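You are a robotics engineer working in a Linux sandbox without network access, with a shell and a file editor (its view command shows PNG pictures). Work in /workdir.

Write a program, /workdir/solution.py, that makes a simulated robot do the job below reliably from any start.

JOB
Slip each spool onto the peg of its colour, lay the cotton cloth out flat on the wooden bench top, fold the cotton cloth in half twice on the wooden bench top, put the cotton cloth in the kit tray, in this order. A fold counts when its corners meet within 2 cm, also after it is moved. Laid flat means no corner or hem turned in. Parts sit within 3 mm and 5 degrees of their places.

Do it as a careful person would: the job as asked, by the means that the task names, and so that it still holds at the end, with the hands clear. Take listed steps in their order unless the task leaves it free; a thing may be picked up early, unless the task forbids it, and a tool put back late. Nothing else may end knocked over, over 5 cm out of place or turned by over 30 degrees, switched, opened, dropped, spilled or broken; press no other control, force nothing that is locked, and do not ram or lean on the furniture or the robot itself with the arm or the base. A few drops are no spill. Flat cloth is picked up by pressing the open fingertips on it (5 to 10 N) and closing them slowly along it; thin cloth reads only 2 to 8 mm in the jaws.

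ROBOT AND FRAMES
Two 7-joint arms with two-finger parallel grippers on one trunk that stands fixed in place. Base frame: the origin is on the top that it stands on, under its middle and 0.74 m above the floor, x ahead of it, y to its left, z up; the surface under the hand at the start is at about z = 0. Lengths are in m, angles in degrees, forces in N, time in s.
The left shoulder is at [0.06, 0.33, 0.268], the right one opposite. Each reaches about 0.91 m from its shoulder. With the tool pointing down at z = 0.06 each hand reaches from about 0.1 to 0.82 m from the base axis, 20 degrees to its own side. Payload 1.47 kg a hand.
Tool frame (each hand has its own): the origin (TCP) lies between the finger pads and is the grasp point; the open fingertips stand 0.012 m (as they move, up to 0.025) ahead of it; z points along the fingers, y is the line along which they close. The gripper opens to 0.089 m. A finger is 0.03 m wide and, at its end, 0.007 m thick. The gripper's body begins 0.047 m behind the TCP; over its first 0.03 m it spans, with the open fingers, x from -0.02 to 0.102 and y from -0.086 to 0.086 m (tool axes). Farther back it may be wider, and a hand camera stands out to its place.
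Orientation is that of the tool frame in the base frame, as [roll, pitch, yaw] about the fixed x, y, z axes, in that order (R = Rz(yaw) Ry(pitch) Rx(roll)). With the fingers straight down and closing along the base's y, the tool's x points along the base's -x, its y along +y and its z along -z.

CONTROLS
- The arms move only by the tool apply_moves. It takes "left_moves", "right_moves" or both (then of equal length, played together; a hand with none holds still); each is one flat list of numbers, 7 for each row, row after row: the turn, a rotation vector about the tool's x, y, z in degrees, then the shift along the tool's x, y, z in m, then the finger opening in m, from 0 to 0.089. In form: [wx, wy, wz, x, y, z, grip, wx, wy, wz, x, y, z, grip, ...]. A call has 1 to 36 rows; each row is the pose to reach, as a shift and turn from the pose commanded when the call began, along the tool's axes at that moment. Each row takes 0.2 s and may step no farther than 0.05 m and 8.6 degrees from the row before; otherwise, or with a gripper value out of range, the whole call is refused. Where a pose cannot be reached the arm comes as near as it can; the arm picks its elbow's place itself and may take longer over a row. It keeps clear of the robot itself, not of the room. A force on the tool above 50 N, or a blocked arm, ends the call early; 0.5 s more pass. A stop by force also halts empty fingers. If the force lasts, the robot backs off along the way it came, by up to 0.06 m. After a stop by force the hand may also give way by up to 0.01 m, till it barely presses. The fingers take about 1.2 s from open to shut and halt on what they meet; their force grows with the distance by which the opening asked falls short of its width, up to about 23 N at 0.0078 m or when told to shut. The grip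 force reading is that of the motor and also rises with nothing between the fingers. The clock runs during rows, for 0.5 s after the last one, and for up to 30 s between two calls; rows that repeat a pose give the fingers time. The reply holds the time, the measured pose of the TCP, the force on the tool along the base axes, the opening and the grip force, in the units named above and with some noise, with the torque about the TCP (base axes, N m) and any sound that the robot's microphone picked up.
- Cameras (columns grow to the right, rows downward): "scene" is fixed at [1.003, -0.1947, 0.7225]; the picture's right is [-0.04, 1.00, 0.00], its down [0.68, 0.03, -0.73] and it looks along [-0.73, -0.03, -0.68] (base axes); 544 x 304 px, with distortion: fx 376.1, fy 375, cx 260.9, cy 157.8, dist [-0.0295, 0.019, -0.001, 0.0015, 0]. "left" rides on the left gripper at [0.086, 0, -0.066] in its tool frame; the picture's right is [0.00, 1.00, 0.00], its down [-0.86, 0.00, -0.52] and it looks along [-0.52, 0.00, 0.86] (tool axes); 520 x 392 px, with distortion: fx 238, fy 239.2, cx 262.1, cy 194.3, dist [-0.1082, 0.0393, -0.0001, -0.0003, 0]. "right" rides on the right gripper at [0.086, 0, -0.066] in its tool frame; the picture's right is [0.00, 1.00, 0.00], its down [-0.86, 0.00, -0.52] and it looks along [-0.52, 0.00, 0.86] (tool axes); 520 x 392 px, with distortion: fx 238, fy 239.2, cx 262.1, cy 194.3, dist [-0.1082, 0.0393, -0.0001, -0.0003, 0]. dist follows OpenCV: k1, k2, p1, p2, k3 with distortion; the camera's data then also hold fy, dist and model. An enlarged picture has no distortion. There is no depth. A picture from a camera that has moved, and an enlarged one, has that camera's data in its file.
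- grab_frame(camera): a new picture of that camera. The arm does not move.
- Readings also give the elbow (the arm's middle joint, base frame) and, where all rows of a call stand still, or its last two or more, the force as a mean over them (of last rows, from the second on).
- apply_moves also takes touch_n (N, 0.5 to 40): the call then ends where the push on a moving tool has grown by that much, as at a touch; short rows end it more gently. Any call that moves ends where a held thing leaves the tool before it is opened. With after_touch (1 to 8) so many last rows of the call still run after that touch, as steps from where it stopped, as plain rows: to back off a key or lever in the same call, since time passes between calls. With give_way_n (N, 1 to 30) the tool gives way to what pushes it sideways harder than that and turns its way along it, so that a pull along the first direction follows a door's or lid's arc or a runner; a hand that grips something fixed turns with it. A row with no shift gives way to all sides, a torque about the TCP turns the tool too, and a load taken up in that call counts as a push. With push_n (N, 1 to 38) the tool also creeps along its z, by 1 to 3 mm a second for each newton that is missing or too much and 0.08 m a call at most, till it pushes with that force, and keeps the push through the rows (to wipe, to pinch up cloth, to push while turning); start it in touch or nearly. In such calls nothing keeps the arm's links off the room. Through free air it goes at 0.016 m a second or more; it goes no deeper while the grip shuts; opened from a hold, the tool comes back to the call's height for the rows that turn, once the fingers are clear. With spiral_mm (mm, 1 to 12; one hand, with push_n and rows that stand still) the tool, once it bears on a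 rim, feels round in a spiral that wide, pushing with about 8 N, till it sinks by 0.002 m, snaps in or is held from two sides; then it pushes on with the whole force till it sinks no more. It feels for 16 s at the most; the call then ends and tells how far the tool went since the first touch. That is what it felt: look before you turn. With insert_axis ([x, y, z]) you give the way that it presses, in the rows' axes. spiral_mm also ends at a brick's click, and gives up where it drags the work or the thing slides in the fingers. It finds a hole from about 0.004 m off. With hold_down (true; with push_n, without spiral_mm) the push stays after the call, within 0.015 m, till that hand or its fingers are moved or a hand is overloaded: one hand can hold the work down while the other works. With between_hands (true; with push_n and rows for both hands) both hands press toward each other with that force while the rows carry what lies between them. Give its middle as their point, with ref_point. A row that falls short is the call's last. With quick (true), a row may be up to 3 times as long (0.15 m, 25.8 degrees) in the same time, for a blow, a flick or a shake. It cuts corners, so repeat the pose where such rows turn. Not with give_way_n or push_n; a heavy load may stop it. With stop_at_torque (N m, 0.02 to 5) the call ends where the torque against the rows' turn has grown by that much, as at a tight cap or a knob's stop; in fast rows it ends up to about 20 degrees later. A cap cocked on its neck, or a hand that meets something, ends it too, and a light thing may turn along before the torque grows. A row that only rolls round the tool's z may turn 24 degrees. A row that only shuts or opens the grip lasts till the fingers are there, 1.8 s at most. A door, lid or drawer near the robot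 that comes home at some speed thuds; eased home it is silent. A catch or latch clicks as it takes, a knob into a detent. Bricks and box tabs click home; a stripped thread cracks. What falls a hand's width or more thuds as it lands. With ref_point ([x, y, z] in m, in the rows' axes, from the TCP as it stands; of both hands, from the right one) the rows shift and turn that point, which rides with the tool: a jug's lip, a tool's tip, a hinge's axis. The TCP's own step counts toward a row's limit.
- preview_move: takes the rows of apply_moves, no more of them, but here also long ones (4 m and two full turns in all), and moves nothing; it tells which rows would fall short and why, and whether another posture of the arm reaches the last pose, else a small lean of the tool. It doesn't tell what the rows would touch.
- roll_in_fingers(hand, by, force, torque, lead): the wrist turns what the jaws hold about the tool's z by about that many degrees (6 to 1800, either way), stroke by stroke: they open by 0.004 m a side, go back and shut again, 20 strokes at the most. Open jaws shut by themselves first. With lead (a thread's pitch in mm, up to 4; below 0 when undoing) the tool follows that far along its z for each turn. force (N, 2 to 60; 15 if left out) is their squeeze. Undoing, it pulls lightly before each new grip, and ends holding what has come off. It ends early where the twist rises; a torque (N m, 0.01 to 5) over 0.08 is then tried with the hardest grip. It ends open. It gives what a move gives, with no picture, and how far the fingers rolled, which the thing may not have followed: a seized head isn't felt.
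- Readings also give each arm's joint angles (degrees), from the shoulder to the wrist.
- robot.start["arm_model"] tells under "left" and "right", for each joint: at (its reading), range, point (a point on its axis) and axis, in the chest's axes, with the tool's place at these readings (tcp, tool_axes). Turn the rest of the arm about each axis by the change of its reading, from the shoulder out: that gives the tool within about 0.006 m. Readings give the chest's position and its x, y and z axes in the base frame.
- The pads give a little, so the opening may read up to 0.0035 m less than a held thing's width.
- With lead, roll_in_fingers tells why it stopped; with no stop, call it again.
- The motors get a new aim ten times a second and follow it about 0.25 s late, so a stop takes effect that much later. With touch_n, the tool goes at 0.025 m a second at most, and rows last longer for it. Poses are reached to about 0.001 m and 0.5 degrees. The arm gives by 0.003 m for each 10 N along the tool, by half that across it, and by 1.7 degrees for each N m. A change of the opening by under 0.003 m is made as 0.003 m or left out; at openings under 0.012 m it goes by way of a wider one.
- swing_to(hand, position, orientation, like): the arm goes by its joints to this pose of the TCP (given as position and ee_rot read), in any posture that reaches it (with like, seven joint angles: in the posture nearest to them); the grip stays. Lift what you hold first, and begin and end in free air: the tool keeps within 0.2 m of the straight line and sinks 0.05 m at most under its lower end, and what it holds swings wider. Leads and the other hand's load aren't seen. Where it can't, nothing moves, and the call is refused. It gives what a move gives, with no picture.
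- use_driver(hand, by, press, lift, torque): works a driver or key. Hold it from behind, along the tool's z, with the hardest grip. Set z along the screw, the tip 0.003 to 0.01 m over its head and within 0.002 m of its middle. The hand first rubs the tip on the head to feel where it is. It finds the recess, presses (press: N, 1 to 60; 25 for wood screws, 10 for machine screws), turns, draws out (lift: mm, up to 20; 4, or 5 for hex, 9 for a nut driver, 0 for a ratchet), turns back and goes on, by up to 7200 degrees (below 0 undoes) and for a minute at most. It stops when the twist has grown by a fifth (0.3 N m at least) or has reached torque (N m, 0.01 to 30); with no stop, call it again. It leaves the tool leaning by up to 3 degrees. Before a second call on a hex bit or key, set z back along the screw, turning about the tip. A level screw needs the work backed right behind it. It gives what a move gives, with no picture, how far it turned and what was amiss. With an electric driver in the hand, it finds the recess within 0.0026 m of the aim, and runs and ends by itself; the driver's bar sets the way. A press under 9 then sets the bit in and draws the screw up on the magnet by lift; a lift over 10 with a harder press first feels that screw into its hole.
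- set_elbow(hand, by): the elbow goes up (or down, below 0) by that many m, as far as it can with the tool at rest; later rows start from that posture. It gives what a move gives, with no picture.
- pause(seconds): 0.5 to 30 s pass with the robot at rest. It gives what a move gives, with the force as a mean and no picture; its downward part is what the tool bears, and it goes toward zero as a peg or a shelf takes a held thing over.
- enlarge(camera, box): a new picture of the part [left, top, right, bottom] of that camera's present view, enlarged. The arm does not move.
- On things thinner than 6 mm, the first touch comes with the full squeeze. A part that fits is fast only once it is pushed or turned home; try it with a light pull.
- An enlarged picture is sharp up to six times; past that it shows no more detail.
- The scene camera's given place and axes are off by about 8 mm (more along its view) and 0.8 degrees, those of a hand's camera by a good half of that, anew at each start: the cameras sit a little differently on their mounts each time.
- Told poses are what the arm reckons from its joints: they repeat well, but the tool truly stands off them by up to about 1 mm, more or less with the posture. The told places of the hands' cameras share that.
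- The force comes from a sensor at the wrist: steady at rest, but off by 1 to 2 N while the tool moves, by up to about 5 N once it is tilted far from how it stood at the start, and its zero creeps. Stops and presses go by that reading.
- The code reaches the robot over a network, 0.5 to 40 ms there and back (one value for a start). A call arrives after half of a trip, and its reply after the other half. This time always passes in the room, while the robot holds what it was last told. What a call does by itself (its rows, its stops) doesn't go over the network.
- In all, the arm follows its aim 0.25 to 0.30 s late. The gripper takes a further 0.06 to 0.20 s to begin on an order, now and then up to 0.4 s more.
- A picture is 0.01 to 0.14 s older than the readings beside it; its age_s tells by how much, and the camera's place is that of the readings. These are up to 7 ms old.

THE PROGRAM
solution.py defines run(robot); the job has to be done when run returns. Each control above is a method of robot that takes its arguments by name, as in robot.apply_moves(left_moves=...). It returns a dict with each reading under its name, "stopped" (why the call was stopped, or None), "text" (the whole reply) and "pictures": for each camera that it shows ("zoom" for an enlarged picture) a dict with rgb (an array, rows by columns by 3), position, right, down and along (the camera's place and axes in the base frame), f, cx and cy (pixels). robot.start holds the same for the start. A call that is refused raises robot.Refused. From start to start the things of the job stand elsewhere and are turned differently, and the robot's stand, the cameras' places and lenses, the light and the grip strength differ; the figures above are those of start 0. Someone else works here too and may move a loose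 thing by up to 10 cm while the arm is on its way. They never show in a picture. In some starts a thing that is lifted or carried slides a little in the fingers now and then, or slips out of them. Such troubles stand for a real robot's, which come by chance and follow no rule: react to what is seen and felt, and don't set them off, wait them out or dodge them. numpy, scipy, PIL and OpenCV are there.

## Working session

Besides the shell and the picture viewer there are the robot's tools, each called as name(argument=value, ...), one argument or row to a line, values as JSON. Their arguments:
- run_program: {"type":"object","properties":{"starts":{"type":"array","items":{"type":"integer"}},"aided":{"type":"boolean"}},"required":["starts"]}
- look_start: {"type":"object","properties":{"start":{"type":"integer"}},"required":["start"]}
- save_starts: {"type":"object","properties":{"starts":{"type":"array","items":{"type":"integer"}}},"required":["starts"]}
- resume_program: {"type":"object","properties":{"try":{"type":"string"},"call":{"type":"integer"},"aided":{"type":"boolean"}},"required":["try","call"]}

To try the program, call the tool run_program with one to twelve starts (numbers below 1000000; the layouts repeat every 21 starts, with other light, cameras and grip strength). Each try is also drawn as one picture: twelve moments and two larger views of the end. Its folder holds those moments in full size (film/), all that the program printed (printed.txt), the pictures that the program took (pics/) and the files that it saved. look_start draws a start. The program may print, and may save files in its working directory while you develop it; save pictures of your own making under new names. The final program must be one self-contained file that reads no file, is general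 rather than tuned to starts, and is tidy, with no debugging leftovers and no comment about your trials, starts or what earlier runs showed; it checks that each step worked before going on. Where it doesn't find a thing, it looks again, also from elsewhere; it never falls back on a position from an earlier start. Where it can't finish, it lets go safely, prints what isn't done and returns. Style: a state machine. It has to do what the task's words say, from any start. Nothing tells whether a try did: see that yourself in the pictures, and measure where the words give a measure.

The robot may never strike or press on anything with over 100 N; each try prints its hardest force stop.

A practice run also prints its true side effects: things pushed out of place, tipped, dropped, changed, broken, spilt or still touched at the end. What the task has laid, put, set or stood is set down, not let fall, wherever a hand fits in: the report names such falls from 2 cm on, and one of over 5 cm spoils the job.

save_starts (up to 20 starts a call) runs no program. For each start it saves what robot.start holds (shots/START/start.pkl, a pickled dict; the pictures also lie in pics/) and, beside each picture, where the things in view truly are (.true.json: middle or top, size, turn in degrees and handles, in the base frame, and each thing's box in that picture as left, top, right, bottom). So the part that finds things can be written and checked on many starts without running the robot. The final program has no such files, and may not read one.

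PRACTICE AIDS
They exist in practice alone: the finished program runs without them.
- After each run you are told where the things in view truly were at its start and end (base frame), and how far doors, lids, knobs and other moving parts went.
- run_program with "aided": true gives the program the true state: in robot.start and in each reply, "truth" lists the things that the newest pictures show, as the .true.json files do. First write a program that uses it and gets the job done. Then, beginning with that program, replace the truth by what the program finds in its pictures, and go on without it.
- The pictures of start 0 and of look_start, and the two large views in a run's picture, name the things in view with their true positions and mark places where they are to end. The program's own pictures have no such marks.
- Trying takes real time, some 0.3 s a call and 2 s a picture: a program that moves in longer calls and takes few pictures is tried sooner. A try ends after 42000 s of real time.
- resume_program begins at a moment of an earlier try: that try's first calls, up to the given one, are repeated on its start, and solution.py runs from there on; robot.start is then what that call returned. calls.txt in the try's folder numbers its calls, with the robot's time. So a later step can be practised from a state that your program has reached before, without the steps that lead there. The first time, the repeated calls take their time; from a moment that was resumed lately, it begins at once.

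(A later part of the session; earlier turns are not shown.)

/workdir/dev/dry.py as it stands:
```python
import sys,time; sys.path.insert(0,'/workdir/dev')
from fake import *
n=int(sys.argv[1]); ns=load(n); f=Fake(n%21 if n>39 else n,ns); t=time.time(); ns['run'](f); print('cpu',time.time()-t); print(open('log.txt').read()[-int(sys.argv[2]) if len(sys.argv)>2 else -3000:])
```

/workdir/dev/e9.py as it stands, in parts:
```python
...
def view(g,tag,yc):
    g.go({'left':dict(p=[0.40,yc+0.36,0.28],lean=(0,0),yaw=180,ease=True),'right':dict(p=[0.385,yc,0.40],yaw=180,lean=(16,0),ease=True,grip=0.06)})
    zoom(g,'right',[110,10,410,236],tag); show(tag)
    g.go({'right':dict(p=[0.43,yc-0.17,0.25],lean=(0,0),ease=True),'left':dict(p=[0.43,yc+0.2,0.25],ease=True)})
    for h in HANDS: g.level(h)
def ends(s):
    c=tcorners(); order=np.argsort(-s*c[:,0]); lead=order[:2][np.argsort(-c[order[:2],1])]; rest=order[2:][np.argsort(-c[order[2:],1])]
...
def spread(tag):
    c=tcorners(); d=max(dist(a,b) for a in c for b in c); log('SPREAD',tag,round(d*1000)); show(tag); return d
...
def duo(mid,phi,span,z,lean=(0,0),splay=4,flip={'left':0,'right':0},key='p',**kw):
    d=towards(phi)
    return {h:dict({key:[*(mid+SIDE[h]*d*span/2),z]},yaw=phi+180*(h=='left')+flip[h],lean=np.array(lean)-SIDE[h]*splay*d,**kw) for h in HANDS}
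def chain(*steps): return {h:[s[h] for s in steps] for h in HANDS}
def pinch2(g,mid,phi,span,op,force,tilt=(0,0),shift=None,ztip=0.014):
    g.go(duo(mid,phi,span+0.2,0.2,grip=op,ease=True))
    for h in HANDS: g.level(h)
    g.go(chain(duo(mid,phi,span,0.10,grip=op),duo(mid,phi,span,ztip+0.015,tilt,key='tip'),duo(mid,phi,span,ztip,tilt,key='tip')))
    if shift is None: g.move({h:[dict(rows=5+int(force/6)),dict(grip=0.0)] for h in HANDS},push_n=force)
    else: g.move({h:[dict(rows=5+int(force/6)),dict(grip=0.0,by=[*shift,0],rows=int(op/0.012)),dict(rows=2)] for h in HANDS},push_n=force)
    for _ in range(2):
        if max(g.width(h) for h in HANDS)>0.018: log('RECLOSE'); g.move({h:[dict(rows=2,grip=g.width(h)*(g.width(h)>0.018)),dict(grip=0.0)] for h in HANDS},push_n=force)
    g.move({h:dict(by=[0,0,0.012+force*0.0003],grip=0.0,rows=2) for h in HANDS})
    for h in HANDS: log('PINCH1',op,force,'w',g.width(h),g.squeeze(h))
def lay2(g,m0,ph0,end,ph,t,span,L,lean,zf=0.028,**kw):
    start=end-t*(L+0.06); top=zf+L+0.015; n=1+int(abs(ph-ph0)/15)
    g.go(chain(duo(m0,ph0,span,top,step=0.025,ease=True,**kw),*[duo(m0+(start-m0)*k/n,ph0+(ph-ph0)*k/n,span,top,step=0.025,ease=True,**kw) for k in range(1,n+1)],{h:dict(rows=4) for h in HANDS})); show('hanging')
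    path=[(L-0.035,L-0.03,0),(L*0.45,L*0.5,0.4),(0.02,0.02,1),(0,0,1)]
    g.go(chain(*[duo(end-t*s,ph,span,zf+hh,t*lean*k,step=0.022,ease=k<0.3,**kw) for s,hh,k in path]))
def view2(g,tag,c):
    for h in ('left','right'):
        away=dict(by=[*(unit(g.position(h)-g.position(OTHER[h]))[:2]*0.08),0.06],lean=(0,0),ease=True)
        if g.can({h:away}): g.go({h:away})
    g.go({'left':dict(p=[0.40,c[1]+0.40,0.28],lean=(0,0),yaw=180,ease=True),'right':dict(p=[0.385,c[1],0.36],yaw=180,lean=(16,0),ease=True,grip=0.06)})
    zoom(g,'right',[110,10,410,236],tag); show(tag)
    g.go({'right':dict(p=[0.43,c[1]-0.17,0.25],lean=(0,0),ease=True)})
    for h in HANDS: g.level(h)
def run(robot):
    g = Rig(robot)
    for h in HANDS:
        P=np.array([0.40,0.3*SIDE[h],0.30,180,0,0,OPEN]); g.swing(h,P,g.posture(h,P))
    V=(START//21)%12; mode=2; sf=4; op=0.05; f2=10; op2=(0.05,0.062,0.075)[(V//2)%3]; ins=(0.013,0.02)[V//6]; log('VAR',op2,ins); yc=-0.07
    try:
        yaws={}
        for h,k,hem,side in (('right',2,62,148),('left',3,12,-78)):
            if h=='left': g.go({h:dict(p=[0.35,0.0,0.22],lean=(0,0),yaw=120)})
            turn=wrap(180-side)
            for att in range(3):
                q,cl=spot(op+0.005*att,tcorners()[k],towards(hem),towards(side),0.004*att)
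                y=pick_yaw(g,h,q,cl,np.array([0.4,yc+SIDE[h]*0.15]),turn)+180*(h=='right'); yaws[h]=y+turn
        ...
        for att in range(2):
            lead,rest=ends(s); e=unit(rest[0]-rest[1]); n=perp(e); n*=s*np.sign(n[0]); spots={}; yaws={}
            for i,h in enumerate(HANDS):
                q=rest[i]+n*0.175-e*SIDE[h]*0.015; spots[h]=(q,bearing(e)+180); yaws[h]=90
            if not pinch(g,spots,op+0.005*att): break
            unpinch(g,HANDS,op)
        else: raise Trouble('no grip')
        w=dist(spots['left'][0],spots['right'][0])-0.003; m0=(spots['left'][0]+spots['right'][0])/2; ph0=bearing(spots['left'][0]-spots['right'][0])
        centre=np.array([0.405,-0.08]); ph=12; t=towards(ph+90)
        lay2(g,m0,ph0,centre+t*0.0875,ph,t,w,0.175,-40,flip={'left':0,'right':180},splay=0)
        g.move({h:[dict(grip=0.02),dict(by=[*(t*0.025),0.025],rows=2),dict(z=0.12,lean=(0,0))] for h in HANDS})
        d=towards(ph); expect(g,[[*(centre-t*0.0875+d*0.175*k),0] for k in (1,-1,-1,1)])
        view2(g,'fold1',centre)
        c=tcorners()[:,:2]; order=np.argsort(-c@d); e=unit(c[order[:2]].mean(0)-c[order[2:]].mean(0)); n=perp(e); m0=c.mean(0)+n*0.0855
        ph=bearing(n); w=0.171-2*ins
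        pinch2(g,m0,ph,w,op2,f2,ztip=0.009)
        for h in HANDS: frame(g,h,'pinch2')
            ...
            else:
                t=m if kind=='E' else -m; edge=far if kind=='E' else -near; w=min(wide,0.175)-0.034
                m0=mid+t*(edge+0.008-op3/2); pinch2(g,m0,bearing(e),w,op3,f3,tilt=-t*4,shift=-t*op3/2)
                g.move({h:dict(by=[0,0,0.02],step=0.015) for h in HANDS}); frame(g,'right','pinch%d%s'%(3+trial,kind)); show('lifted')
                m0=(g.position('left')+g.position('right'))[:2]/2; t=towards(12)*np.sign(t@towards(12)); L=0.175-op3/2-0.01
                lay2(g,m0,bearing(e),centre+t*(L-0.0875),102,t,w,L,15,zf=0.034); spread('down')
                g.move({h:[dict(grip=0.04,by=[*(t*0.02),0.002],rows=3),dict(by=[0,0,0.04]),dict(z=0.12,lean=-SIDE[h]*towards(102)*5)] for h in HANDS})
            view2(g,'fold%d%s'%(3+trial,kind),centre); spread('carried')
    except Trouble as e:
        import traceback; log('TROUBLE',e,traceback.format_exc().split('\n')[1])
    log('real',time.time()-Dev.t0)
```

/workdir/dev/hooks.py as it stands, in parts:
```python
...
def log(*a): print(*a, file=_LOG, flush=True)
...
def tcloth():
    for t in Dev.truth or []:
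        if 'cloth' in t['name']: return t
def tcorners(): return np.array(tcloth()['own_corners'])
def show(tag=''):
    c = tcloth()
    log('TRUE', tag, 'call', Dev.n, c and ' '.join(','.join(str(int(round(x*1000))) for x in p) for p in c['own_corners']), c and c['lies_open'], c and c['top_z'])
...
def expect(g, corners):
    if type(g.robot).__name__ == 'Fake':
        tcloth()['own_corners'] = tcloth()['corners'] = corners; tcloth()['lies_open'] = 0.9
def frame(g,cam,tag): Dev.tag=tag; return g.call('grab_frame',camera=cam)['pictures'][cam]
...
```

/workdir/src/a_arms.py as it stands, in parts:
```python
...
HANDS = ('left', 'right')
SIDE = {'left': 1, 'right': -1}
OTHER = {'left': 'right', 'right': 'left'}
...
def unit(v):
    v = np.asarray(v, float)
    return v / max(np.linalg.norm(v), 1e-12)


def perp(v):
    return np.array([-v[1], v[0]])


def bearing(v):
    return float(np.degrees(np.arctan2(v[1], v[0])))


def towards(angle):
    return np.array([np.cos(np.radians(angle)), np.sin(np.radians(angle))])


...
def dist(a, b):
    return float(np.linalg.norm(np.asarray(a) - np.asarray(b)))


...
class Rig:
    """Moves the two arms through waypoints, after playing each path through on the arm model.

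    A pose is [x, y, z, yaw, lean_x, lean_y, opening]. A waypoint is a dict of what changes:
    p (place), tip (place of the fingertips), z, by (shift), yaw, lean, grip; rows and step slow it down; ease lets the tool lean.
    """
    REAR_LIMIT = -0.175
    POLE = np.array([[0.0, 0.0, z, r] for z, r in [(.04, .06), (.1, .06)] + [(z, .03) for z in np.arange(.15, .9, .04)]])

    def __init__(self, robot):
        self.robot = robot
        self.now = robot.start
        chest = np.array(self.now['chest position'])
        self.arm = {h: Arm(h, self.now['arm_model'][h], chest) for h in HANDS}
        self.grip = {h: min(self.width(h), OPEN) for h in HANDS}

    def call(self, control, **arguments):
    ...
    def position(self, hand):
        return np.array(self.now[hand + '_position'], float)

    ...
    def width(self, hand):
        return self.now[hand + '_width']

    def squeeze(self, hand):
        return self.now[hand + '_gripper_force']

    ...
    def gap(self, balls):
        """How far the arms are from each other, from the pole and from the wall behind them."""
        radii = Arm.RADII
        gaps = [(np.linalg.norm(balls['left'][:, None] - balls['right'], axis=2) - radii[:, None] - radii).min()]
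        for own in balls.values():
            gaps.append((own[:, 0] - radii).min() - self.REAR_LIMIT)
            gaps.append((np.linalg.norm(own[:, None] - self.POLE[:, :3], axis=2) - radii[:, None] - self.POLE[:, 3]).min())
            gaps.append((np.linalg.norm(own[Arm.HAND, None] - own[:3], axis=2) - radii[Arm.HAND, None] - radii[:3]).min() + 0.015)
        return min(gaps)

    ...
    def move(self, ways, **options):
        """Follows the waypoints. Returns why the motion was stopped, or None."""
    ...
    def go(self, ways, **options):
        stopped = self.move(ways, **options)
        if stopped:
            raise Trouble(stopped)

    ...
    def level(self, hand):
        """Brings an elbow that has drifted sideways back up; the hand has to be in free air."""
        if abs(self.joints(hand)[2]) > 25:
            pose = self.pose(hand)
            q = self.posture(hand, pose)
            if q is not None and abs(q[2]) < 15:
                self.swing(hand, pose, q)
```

```bash
cd /workdir
python3 - <<'E'
s=open('src/a_arms.py').read()
s=s.replace('''            gaps.append((own[:, 0] - radii).min() - self.REAR_LIMIT)
''','''            gaps.append((own[:, 0] - radii).min() - self.REAR_LIMIT)
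            gaps.append(self.ELBOW_SWAY - abs((own[5, :2] - own[2, :2]) @ perp(unit(own[11, :2] - own[2, :2]))))
''')
s=s.replace("    REAR_LIMIT = -0.175\n","    REAR_LIMIT = -0.175\n    ELBOW_SWAY = 0.14\n")
s=s.replace('"""How far the arms are from each other, from the pole and from the wall behind them."""','"""How far the arms are from each other, from the pole, from the wall behind them and from swaying out."""')
open('src/a_arms.py','w').write(s)
s=open('dev/e9.py').read()
a=s.index("        centre=np.array([0.405,-0.08])"); b=s.index("    except Trouble as e:")
new='''        t=towards(0); centre=np.array([0.465,-0.07])
        lay2(g,m0,ph0,centre+t*0.0875,90,t,w,0.18,-20,flip={'left':0,'right':180},splay=0,slope=slope)
        g.move({h:[dict(grip=0.02),dict(by=[*(t*0.035),0.008],rows=3),dict(z=0.12,lean=(0,0),ease=True)] for h in HANDS})
        d=towards(90); expect(g,[[*(centre-t*0.0875+d*0.175*k),0] for k in (1,-1,-1,1)])
        view2(g,'fold1',centre); c=tcorners(); log('SPREAD fold1',round(1000*max(sorted(dist(a,b) for i,a in enumerate(c) for b in c[:i])[:2])))
        c=tcorners()[:,:2]; order=np.argsort(-c@d); e=unit(c[order[:2]].mean(0)-c[order[2:]].mean(0)); n=perp(e); m0=c.mean(0)-n*0.0865
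        ph=bearing(n)%360; w=0.173-2*ins
        pinch2(g,m0,ph,w,op2,f2,ztip=0.009,splay=6)
        for h in HANDS: frame(g,h,'pinch2')
        t=towards(90); centre=np.array([0.43,-0.055]); L=0.18-(op2-0.045)/2
        for k in range(2):
            lay2(g,m0,ph,centre+t*0.0875,180,t,w-0.002,L,-20,zf=0.031,splay=6,slope=(0.17+0.11-slope,slope)[k] if 0 else slope); spread('down')
            m0=centre+t*0.0875; ph=180
        g.move({h:[dict(grip=0.025),dict(by=[*(t*0.04),0.01],rows=3),dict(z=0.12,lean=-SIDE[h]*towards(180)*8)] for h in HANDS})
        expect(g,[[*(centre+towards(0)*0.0875*a+t*0.0875*b),0] for a,b in ((1,1),(1,-1),(-1,-1),(-1,1))])
        view2(g,'fold2',centre); spread('fold2')
        for trial in range(3):
            kind=('HHG','HGH')[V%2][trial]; big=(V+trial)%3; sh=(V//6+trial)%2
            c=np.array(tcloth()['corners'])[:,:2]; mid=c.mean(0); dirs=[unit(c[(i+1)%4]-c[i]) for i in range(4)]
            a=np.radians([bearing(d) for d in dirs]); th=np.degrees(np.angle(np.exp(4j*a).sum()))/4
            e=towards(th+90); m=perp(e)
            far=np.sort(c@m)[2:].mean()-mid@m; near=np.sort(c@m)[:2].mean()-mid@m; op3=(0.045,0.06,0.075)[big]; f3=10
            wide=np.sort(c@e)[2:].mean()-np.sort(c@e)[:2].mean()
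            log('CARRY',kind+str(sh),op3,'m',round(bearing(m)),'len',round(far-near,3),round(wide,3))
            t=m if kind=='H' else -m; edge=far if kind=='H' else -near; w=min(max(wide,0.165),0.175)-0.034
            m0=mid+t*(edge+0.01-op3/2); pinch2(g,m0,bearing(e),w,op3,f3,tilt=-t*4,shift=-t*op3/2 if sh else None)
            g.move({h:dict(by=[0,0,0.02],step=0.015) for h in HANDS}); frame(g,'right','pinch%d%s'%(3+trial,kind)); show('lifted')
            m0=(g.position('left')+g.position('right'))[:2]/2; t=towards(0)*np.sign(t[0]); L=0.19-op3/2
            centre=np.array([0.42,-0.10]); lay2(g,m0,bearing(e),centre+t*(L-0.0975),90,t,w,L,10,zf=0.034,slope=0); spread('down')
            g.move({h:[dict(grip=0.04,by=[*(t*0.02),0.002],rows=3),dict(by=[0,0,0.04]),dict(z=0.12,lean=-SIDE[h]*towards(90)*5)] for h in HANDS})
            view2(g,'fold%d%s'%(3+trial,kind),centre); spread('carried')
'''
s=s[:a]+new+s[b:]
s=s.replace("op2=(0.05,0.062,0.075)[(V//2)%3]; ins=(0.013,0.02)[V//6]; log('VAR',op2,ins)","op2=(0.05,0.062,0.075)[(V//2)%3]; ins=0.014; slope=(0.17,0.12)[V//6]; f2=(6,12)[V%2]; log('VAR',op2,f2,slope)")
a=s.index("def pinch2("); b=s.index("    if shift is None: g.move({h:[dict(rows=5+int(force/6)),dict(grip=0.0)] for h in HANDS}")
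s=s[:a]+'''def pinch2(g,mid,phi,span,op,force,tilt=(0,0),shift=None,ztip=0.014,splay=4):
    g.go({h:dict(w,p=[mid[0],mid[1]+SIDE[h]*0.17,0.2]) for h,w in duo(mid,phi,span,0.2,grip=op,ease=True).items()})
    for h in HANDS: g.level(h)
    g.go(chain(duo(mid,phi,span+0.03,0.12,grip=op,splay=splay+3),duo(mid,phi,span,ztip+0.015,tilt,key='tip',splay=splay),duo(mid,phi,span,ztip,tilt,key='tip',splay=splay)))
'''+s[b:]
a=s.index("def lay2("); b=s.index("def view2(")
s=s[:a]+'''def lay2(g,m0,ph0,end,ph,t,span,L,lean,zf=0.028,slope=0.17,**kw):
    run_in=0.026/slope+0.15 if slope else L+0.05; start=end-t*run_in; top=L+0.014+0.01*(slope==0); n=1+int(abs(ph-ph0)/15)
    g.go(chain(duo(m0,ph0,span,top+0.015,step=0.025,ease=True,**kw),*[duo(m0+(start-m0)*k/n,ph0+(ph-ph0)*k/n,span,top+0.015,step=0.025,ease=True,**kw) for k in range(1,n+1)],duo(start,ph,span,top,ease=True,rows=5,**kw))); show('hanging')
    path=[(0.15,L-0.012,0),(0.085,L-0.055,0.3),(0.015,zf+0.02,1),(0,zf,1)] if slope else [(L-0.04,L-0.012,0),(L*0.4,L*0.7,0.4),(0.015,zf+0.02,1),(0,zf,1)]
    g.go(chain(*[duo(end-t*s,ph,span,hh,t*lean*k,step=0.022,ease=k<0.3,**kw) for s,hh,k in path]))
'''+s[b:]
s=s.replace("away=dict(by=[*(unit(g.position(h)-g.position(OTHER[h]))[:2]*0.08),0.06],lean=(0,0),ease=True)","away=dict(by=[0,SIDE[h]*0.10,0.06],lean=(0,0),ease=True)")
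s=s.replace("    g.go({'left':dict(p=[0.40,c[1]+0.40","    for h in HANDS: g.level(h)\n    g.go({'left':dict(p=[0.40,c[1]+0.40")
open('dev/e10.py','w').write(s)
E
cat src/a_arms.py dev/hooks.py dev/e10.py > solution.py; for s in 20 41 83 104 146 167 230 251; do python3 dev/dry.py $s 100000 | grep -E "TROUBLE|WHY|real|Error|line" ; done;  python3 dev/dry.py 20 1900 | cut -c1-150
```

```text
WHY ('gap', np.float64(-0.002), 'arms', np.float64(-0.002), [12, 10], 'wall', [np.float64(0.165), np.float64(0.165)], [[0.39, -0.07, 0.2], [0.53, -0.07, 0.2]])
TROUBLE no safe path   File "/workdir/solution.py", line 537, in run
real 0.8590059280395508
WHY ('gap', np.float64(-0.002), 'arms', np.float64(-0.002), [12, 10], 'wall', [np.float64(0.165), np.float64(0.165)], [[0.39, -0.07, 0.2], [0.53, -0.07, 0.2]])
TROUBLE no safe path   File "/workdir/solution.py", line 537, in run
real 0.7808573246002197
WHY ('gap', np.float64(-0.001), 'arms', np.float64(-0.001), [12, 10], 'wall', [np.float64(0.165), np.float64(0.165)], [[0.39, -0.07, 0.2], [0.53, -0.07, 0.2]])
TROUBLE no safe path   File "/workdir/solution.py", line 537, in run
real 0.7506670951843262
WHY ('gap', np.float64(-0.001), 'arms', np.float64(-0.001), [12, 10], 'wall', [np.float64(0.165), np.float64(0.165)], [[0.39, -0.07, 0.19], [0.53, -0.07, 0.19]])
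TROUBLE no safe path   File "/workdir/solution.py", line 537, in run
real 0.7605655193328857
WHY ('gap', np.float64(-0.002), 'arms', np.float64(-0.002), [12, 10], 'wall', [np.float64(0.165), np.float64(0.165)], [[0.39, -0.07, 0.2], [0.53, -0.07, 0.2]])
TROUBLE no safe path   File "/workdir/solution.py", line 537, in run
real 0.7937264442443848
WHY ('gap', np.float64(-0.002), 'arms', np.float64(-0.002), [12, 10], 'wall', [np.float64(0.165), np.float64(0.165)], [[0.39, -0.07, 0.2], [0.53, -0.07, 0.2]])
TROUBLE no safe path   File "/workdir/solution.py", line 537, in run
real 0.7533657550811768
WHY ('gap', np.float64(-0.001), 'arms', np.float64(-0.001), [12, 10], 'wall', [np.float64(0.165), np.float64(0.165)], [[0.39, -0.07, 0.19], [0.53, -0.07, 0.19]])
TROUBLE no safe path   File "/workdir/solution.py", line 537, in run
real 0.767348051071167
WHY ('gap', np.float64(-0.001), 'arms', np.float64(-0.001), [12, 10], 'wall', [np.float64(0.165), np.float64(0.165)], [[0.39, -0.07, 0.19], [0.53, -0.07, 0.19]])
TROUBLE no safe path   File "/workdir/solution.py", line 537, in run
real 0.7617926597595215
cpu 0.8029437065124512
0, 0.0, 0.0] w=0.02 gf=0 j=[10, 17, 6, 103, -2, 60, 107]  
  [48] t=126.0 r p=[0.5875, -0.326, 0.18] o=[-90, 0, 0] F=[0.0, 0.0, 0.0] w=0.02 gf=0 j=[16, 14, -17, 108, 5, 58, -93]  
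  [49] t=128.9 l p=[0.4, 0.33, 0.28] o=[180, 0, 0] F=[0.0, 0.0, 0.0] w=0.02 gf=0 j=[5, -27, -4, 134, -2, 73, 2]  
  [49] t=128.9 r p=[0.385, -0.07, 0.36] o=[180, 16, 0] F=[0.0, 0.0, 0.0] w=0.06 gf=0 j=[29, -22, 13, 121, -6, 69, 43]  
TRUE fold1 call 50 378,105,0 378,-245,0 378,-245,0 378,105,0 0.9 0.084
  [51] t=130.4 r p=[0.43, -0.24, 0.25] o=[180, 0, 0] F=[0.0, 0.0, 0.0] w=0.06 gf=0 j=[22, -18, -8, 131, -3, 66, 16]  
SPREAD fold1 0
  [52] t=135.7 l p=[0.464, 0.1, 0.2] o=[0, 4, 0] F=[0.0, 0.0, 0.0] w=0.05 gf=0 j=[39, -2, -8, 124, -3, 54, -148]  
  [52] t=135.7 r p=[0.464, -0.24, 0.2] o=[180, -4, 0] F=[0.0, 0.0, 0.0] w=0.05 gf=0 j=[22, -6, -10, 127, 0, 62, 13]  
  [53] t=137.8 l p=[0.3891, -0.07, 0.033] o=[0, 6, 0] F=[0.0, 0.0, 0.0] w=0.05 gf=0 j=[50, 24, 2, 121, -11, 31, -120]  
  [53] t=137.8 r p=[0.5389, -0.07, 0.033] o=[180, -6, 0] F=[0.0, 0.0, 0.0] w=0.05 gf=0 j=[30, 33, -3, 105, 6, 48, 24]  
  [54] t=139.7 l p=[0.3891, -0.07, 0.033] o=[0, 6, 0] F=[0.0, 0.0, 0.0] w=0.002 gf=22 j=[50, 24, 2, 121, -11, 31, -120] push_n=6 
  [54] t=139.7 r p=[0.5389, -0.07, 0.033] o=[180, -6, 0] F=[0.0, 0.0, 0.0] w=0.002 gf=22 j=[30, 33, -3, 105, 6, 48, 24] push_n=6 
  [55] t=140.6 l p=[0.3891, -0.07, 0.0468] o=[0, 6, 0] F=[0.0, 0.0, 0.0] w=0.002 gf=22 j=[50, 23, 2, 121, -10, 33, -120]  
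  [55] t=140.6 r p=[0.5389, -0.07, 0.0468] o=[180, -6, 0] F=[0.0, 0.0, 0.0] w=0.002 gf=22 j=[30, 31, -3, 104, 6, 50, 24]  
PINCH1 0.05 6 w 0.002 22
PINCH1 0.05 6 w 0.002 22
WHY ('gap', np.float64(-0.002), 'arms', np.float64(-0.002), [12, 10], 'wall', [np.float64(0.165), np.float64(0.165)], [[0.39, -0.07, 0.2], [0.53, -0.0
TROUBLE no safe path   File "/workdir/solution.py", line 537, in run
real 0.8050365447998047
```

```bash
cd /workdir; sed -i 's/zf=0.031,splay=6,slope=(0.17+0.11-slope,slope)\[k\] if 0 else slope/zf=0.031,splay=11,slope=slope/; s/towards(180)\*8)/towards(180)*11)/' dev/e10.py
cat src/a_arms.py dev/hooks.py dev/e10.py > solution.py; for s in 20 41 83 104 146 167 230 251; do python3 dev/dry.py $s 100000 | grep -E "TROUBLE|WHY|real|Error|line" ; done;  python3 dev/dry.py 20 1500 | cut -c1-150
```

```text
WHY ('gap', np.float64(-0.002), 'arms', np.float64(-0.002), [12, 9], 'wall', [np.float64(0.165), np.float64(0.165)], [[0.36, -0.27, 0.2], [0.5, -0.27, 0.2]])
TROUBLE no safe path   File "/workdir/solution.py", line 537, in run
real 0.8523736000061035
WHY ('gap', np.float64(-0.002), 'arms', np.float64(-0.002), [12, 9], 'wall', [np.float64(0.165), np.float64(0.165)], [[0.36, -0.27, 0.2], [0.5, -0.27, 0.2]])
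TROUBLE no safe path   File "/workdir/solution.py", line 537, in run
real 0.8498668670654297
WHY ('IK', 'left', [0.358, 0.018, 0.051], [0.19, -0.34, -0.92], [39.0, 6.0, 11.0, 150.0, 23.0, 4.0, -153.0])
TROUBLE no safe path   File "/workdir/solution.py", line 537, in run
real 0.9685807228088379
WHY ('IK', 'left', [0.358, 0.018, 0.051], [0.19, -0.34, -0.92], [38.0, 6.0, 12.0, 150.0, 22.0, 4.0, -152.0])
TROUBLE no safe path   File "/workdir/solution.py", line 537, in run
real 0.9749190807342529
WHY ('IK', 'left', [0.358, 0.018, 0.051], [0.19, -0.34, -0.92], [40.0, 6.0, 10.0, 150.0, 23.0, 4.0, -153.0])
TROUBLE no safe path   File "/workdir/solution.py", line 537, in run
real 0.810704231262207
WHY ('IK', 'left', [0.358, 0.018, 0.051], [0.19, -0.34, -0.92], [40.0, 6.0, 10.0, 150.0, 23.0, 4.0, -153.0])
TROUBLE no safe path   File "/workdir/solution.py", line 537, in run
real 0.8964672088623047
WHY ('IK', 'left', [0.358, 0.018, 0.051], [0.19, -0.34, -0.92], [38.0, 6.0, 12.0, 150.0, 22.0, 4.0, -152.0])
TROUBLE no safe path   File "/workdir/solution.py", line 537, in run
real 0.8129832744598389
WHY ('IK', 'left', [0.358, 0.018, 0.051], [0.19, -0.34, -0.92], [38.0, 6.0, 12.0, 150.0, 22.0, 4.0, -152.0])
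TROUBLE no safe path   File "/workdir/solution.py", line 537, in run
real 0.8290197849273682
cpu 0.8421719074249268
, -6, 69, 43]  
TRUE fold1 call 50 378,105,0 378,-245,0 378,-245,0 378,105,0 0.9 0.084
  [51] t=130.4 r p=[0.43, -0.24, 0.25] o=[180, 0, 0] F=[0.0, 0.0, 0.0] w=0.06 gf=0 j=[22, -18, -8, 131, -3, 66, 16]  
SPREAD fold1 0
  [52] t=135.7 l p=[0.464, 0.1, 0.2] o=[0, 4, 0] F=[0.0, 0.0, 0.0] w=0.05 gf=0 j=[39, -2, -8, 124, -3, 54, -148]  
  [52] t=135.7 r p=[0.464, -0.24, 0.2] o=[180, -4, 0] F=[0.0, 0.0, 0.0] w=0.05 gf=0 j=[22, -6, -10, 127, 0, 62, 13]  
  [53] t=137.8 l p=[0.3891, -0.07, 0.033] o=[0, 6, 0] F=[0.0, 0.0, 0.0] w=0.05 gf=0 j=[50, 24, 2, 121, -11, 31, -120]  
  [53] t=137.8 r p=[0.5389, -0.07, 0.033] o=[180, -6, 0] F=[0.0, 0.0, 0.0] w=0.05 gf=0 j=[30, 33, -3, 105, 6, 48, 24]  
  [54] t=139.7 l p=[0.3891, -0.07, 0.033] o=[0, 6, 0] F=[0.0, 0.0, 0.0] w=0.002 gf=22 j=[50, 24, 2, 121, -11, 31, -120] push_n=6 
  [54] t=139.7 r p=[0.5389, -0.07, 0.033] o=[180, -6, 0] F=[0.0, 0.0, 0.0] w=0.002 gf=22 j=[30, 33, -3, 105, 6, 48, 24] push_n=6 
  [55] t=140.6 l p=[0.3891, -0.07, 0.0468] o=[0, 6, 0] F=[0.0, 0.0, 0.0] w=0.002 gf=22 j=[50, 23, 2, 121, -10, 33, -120]  
  [55] t=140.6 r p=[0.5389, -0.07, 0.0468] o=[180, -6, 0] F=[0.0, 0.0, 0.0] w=0.002 gf=22 j=[30, 31, -3, 104, 6, 50, 24]  
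PINCH1 0.05 6 w 0.002 22
PINCH1 0.05 6 w 0.002 22
WHY ('gap', np.float64(-0.002), 'arms', np.float64(-0.002), [12, 9], 'wall', [np.float64(0.165), np.float64(0.165)], [[0.36, -0.27, 0.2], [0.5, -0.27,
TROUBLE no safe path   File "/workdir/solution.py", line 537, in run
real 0.8441166877746582
```

```bash
cd /workdir; python3 - <<'E'
s=open('dev/e10.py').read()
a=s.index("        c=tcorners()[:,:2]; order=np.argsort(-c@d)"); b=s.index("        expect(g,[[*(centre+towards(0)*0.0875*a")
s=s[:a]+'''        c=tcorners()[:,:2]; order=np.argsort(-c@d); e=unit(c[order[:2]].mean(0)-c[order[2:]].mean(0)); n=-perp(e); m0=c.mean(0)+n*0.0865
        ph=bearing(n); w=0.173-2*ins; fl={'left':0,'right':180}
        if seq:
            D=lambda z,splay=0,**k: duo(m0,ph,w,z,flip=fl,splay=splay,**k)
            g.go({'left':dict(p=[0.5,m0[1]+0.3,0.2],yaw=180,lean=(0,0),grip=op2)})
            for h in ('right','left'):
                g.go({h:[D(0.12,grip=op2)[h],D(0.024,key='tip')[h],D(0.009,key='tip')[h]]})
                g.move({h:[dict(rows=5+int(f2/6)),dict(grip=0.0)]},push_n=f2)
                if g.width(h)>0.018: log('RECLOSE'); g.move({h:[dict(rows=2,grip=g.width(h)),dict(grip=0.0)]},push_n=f2)
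                g.move({h:[dict(by=[0,0,0.008+f2*0.0003],grip=0.0,rows=2)]+([D(0.012,splay=21,key='tip')[h]] if h=='right' else [])})
                log('PINCH1',op2,f2,'w',g.width(h),g.squeeze(h))
            g.go(D(0.05,splay=11))
        else: pinch2(g,m0,ph,w-0.008,op2,f2,ztip=0.009,splay=11,flip=fl); w-=0.008
        frame(g,'left','pinch2'); frame(g,'right','pinch2')
        t=towards(0); centre=np.array([0.45,-0.07]); L=0.18-(op2-0.045)/2
        for k in range(2):
            lay2(g,m0,ph,centre+t*0.0875,90,t,w-0.002,L,-20,zf=0.031,splay=11,slope=slope,flip=fl); spread('down')
            m0=centre+t*0.0875; ph=90
        g.move({h:[dict(grip=0.025),dict(by=[*(t*0.04),0.01],rows=3),dict(z=0.12,lean=-SIDE[h]*towards(90)*11)] for h in HANDS})
'''+s[b:]
s=s.replace("def pinch2(g,mid,phi,span,op,force,tilt=(0,0),shift=None,ztip=0.014,splay=4):","def pinch2(g,mid,phi,span,op,force,tilt=(0,0),shift=None,ztip=0.014,splay=4,**k):")
s=s.replace("duo(mid,phi,span,0.2,grip=op,ease=True)","duo(mid,phi,span,0.2,grip=op,ease=True,**k)").replace("splay=splay+3)","splay=splay+3,**k)").replace("key='tip',splay=splay)","key='tip',splay=splay,**k)")
s=s.replace("f2=(6,12)[V%2]; log('VAR',op2,f2,slope)","f2=9; seq=V%2; log('VAR',op2,seq,slope)")
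s=s.replace("kind=('HHG','HGH')[V%2][trial]","kind=('HHG','HGH')[V%2][trial]")
open('dev/e10.py','w').write(s)
E
cat src/a_arms.py dev/hooks.py dev/e10.py > solution.py; for s in 20 41 83 104 146 167 230 251; do python3 dev/dry.py $s 100000 | grep -E "TROUBLE|WHY|real|Error|line" ; done;  python3 dev/dry.py 20 1000 | cut -c1-150
```

```text
WHY ('gap', np.float64(-0.002), 'arms', np.float64(-0.002), [19, 20], 'wall', [np.float64(0.165), np.float64(0.133)], [[0.53, -0.07, 0.18], [0.4, -0.07, 0.18]])
TROUBLE no safe path   File "/workdir/solution.py", line 547, in run
real 0.6962602138519287
real 1.338268518447876
real 1.4319701194763184
WHY ('gap', np.float64(-0.001), 'arms', np.float64(-0.001), [19, 20], 'wall', [np.float64(0.165), np.float64(0.133)], [[0.53, -0.07, 0.17], [0.4, -0.07, 0.17]])
TROUBLE no safe path   File "/workdir/solution.py", line 547, in run
real 0.7960910797119141
WHY ('gap', np.float64(-0.002), 'arms', np.float64(-0.002), [19, 20], 'wall', [np.float64(0.165), np.float64(0.133)], [[0.53, -0.07, 0.18], [0.4, -0.07, 0.18]])
TROUBLE no safe path   File "/workdir/solution.py", line 547, in run
real 0.7480227947235107
WHY ('gap', np.float64(-0.005), 'arms', np.float64(-0.005), [23, 20], 'wall', [np.float64(0.165), np.float64(0.137)], [[0.44, -0.04, 0.2], [0.32, -0.1, 0.2]])
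TROUBLE no safe path   File "/workdir/solution.py", line 547, in run
real 0.7672896385192871
WHY ('gap', np.float64(-0.001), 'arms', np.float64(-0.001), [19, 20], 'wall', [np.float64(0.165), np.float64(0.133)], [[0.53, -0.07, 0.17], [0.4, -0.07, 0.17]])
TROUBLE no safe path   File "/workdir/solution.py", line 547, in run
real 0.736910343170166
WHY ('gap', np.float64(-0.001), 'arms', np.float64(-0.001), [23, 20], 'wall', [np.float64(0.165), np.float64(0.14)], [[0.46, -0.04, 0.19], [0.33, -0.1, 0.19]])
TROUBLE no safe path   File "/workdir/solution.py", line 547, in run
real 0.7430164813995361
cpu 0.7983028888702393
0.0, 0.0, 0.0] w=0.05 gf=0 j=[28, 51, 15, 75, -5, 64, 41]  
  [53] t=134.2 r p=[0.3911, -0.07, 0.0338] o=[180, 11, 0] F=[0.0, 0.0, 0.0] w=0.05 gf=0 j=[28, 10, 10, 145, -28, 18, 63]  
  [54] t=136.1 l p=[0.5369, -0.07, 0.0338] o=[180, -11, 0] F=[0.0, 0.0, 0.0] w=0.002 gf=22 j=[28, 51, 15, 75, -5, 64, 41] push_n=9 
  [54] t=136.1 r p=[0.3911, -0.07, 0.0338] o=[180, 11, 0] F=[0.0, 0.0, 0.0] w=0.002 gf=22 j=[28, 10, 10, 145, -28, 18, 63] push_n=9 
  [55] t=137.0 l p=[0.5369, -0.07, 0.0485] o=[180, -11, 0] F=[0.0, 0.0, 0.0] w=0.002 gf=22 j=[28, 49, 15, 74, -5, 66, 41]  
  [55] t=137.0 r p=[0.3911, -0.07, 0.0485] o=[180, 11, 0] F=[0.0, 0.0, 0.0] w=0.002 gf=22 j=[27, 7, 11, 146, -24, 20, 60]  
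PINCH1 0.05 9 w 0.002 22
PINCH1 0.05 9 w 0.002 22
WHY ('gap', np.float64(-0.002), 'arms', np.float64(-0.002), [19, 20], 'wall', [np.float64(0.165), np.float64(0.133)], [[0.53, -0.07, 0.18], [0.4, -0.0
TROUBLE no safe path   File "/workdir/solution.py", line 547, in run
real 0.8001837730407715
```

```bash
cd /workdir; python3 - <<'E'
s=open('dev/e10.py').read()
s=s.replace("g.go(D(0.05,splay=11))","g.go(D(0.05,splay=14))").replace("flip=fl); w-=0.008","flip=fl)").replace("zf=0.031,splay=11,","zf=0.031,splay=14,").replace("towards(90)*11)","towards(90)*14)")
open('dev/e10.py','w').write(s)
E
cat src/a_arms.py dev/hooks.py dev/e10.py > solution.py; for s in 20 41 83 104 146 167 230 251; do python3 dev/dry.py $s 100000 | grep -E "TROUBLE|WHY|real|Error|line" ; done;  python3 dev/dry.py 20 600 | cut -c1-150
```

```text
real 1.3270063400268555
real 1.3047494888305664
real 1.2911863327026367
real 1.3428566455841064
WHY ('gap', np.float64(-0.0), 'arms', np.float64(-0.0), [23, 20], 'wall', [np.float64(0.165), np.float64(0.13)], [[0.46, -0.04, 0.2], [0.33, -0.1, 0.2]])
TROUBLE no safe path   File "/workdir/solution.py", line 547, in run
real 0.7532534599304199
WHY ('gap', np.float64(-0.0), 'arms', np.float64(-0.0), [23, 20], 'wall', [np.float64(0.165), np.float64(0.141)], [[0.46, -0.04, 0.2], [0.33, -0.1, 0.2]])
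TROUBLE no safe path   File "/workdir/solution.py", line 547, in run
real 0.7454888820648193
WHY ('gap', np.float64(-0.002), 'arms', np.float64(-0.002), [23, 20], 'wall', [np.float64(0.165), np.float64(0.127)], [[0.44, -0.04, 0.19], [0.32, -0.1, 0.19]])
TROUBLE no safe path   File "/workdir/solution.py", line 547, in run
real 0.7251865863800049
WHY ('gap', np.float64(-0.002), 'arms', np.float64(-0.002), [23, 20], 'wall', [np.float64(0.165), np.float64(0.139)], [[0.44, -0.04, 0.19], [0.32, -0.1, 0.19]])
TROUBLE no safe path   File "/workdir/solution.py", line 547, in run
real 0.7277736663818359
cpu 1.6651616096496582
0.0, 0.0] w=0.04 gf=0 j=[31, 10, 0, 113, 0, 57, 121]  
  [113] t=259.6 l p=[0.4, 0.3, 0.28] o=[-180, 0, 0] F=[0.0, 0.0, 0.0] w=0.04 gf=0 j=[26, -28, -17, 134, -8, 74, 13]  
  [113] t=259.6 r p=[0.385, -0.1, 0.36] o=[-180, 16, 0] F=[0.0, 0.0, 0.0] w=0.06 gf=0 j=[23, -27, 14, 124, -3, 69, 37]  
TRUE fold5G call 114 625,-70,0 450,-70,0 275,-70,0 450,-70,0 0.9 0.084
  [115] t=261.1 r p=[0.43, -0.27, 0.25] o=[-180, 0, 0] F=[0.0, 0.0, 0.0] w=0.06 gf=0 j=[17, -19, -7, 133, -2, 67, 11]  
SPREAD carried 350
TRUE carried call 115 625,-70,0 450,-70,0 275,-70,0 450,-70,0 0.9 0.084
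real 1.6669771671295166
```

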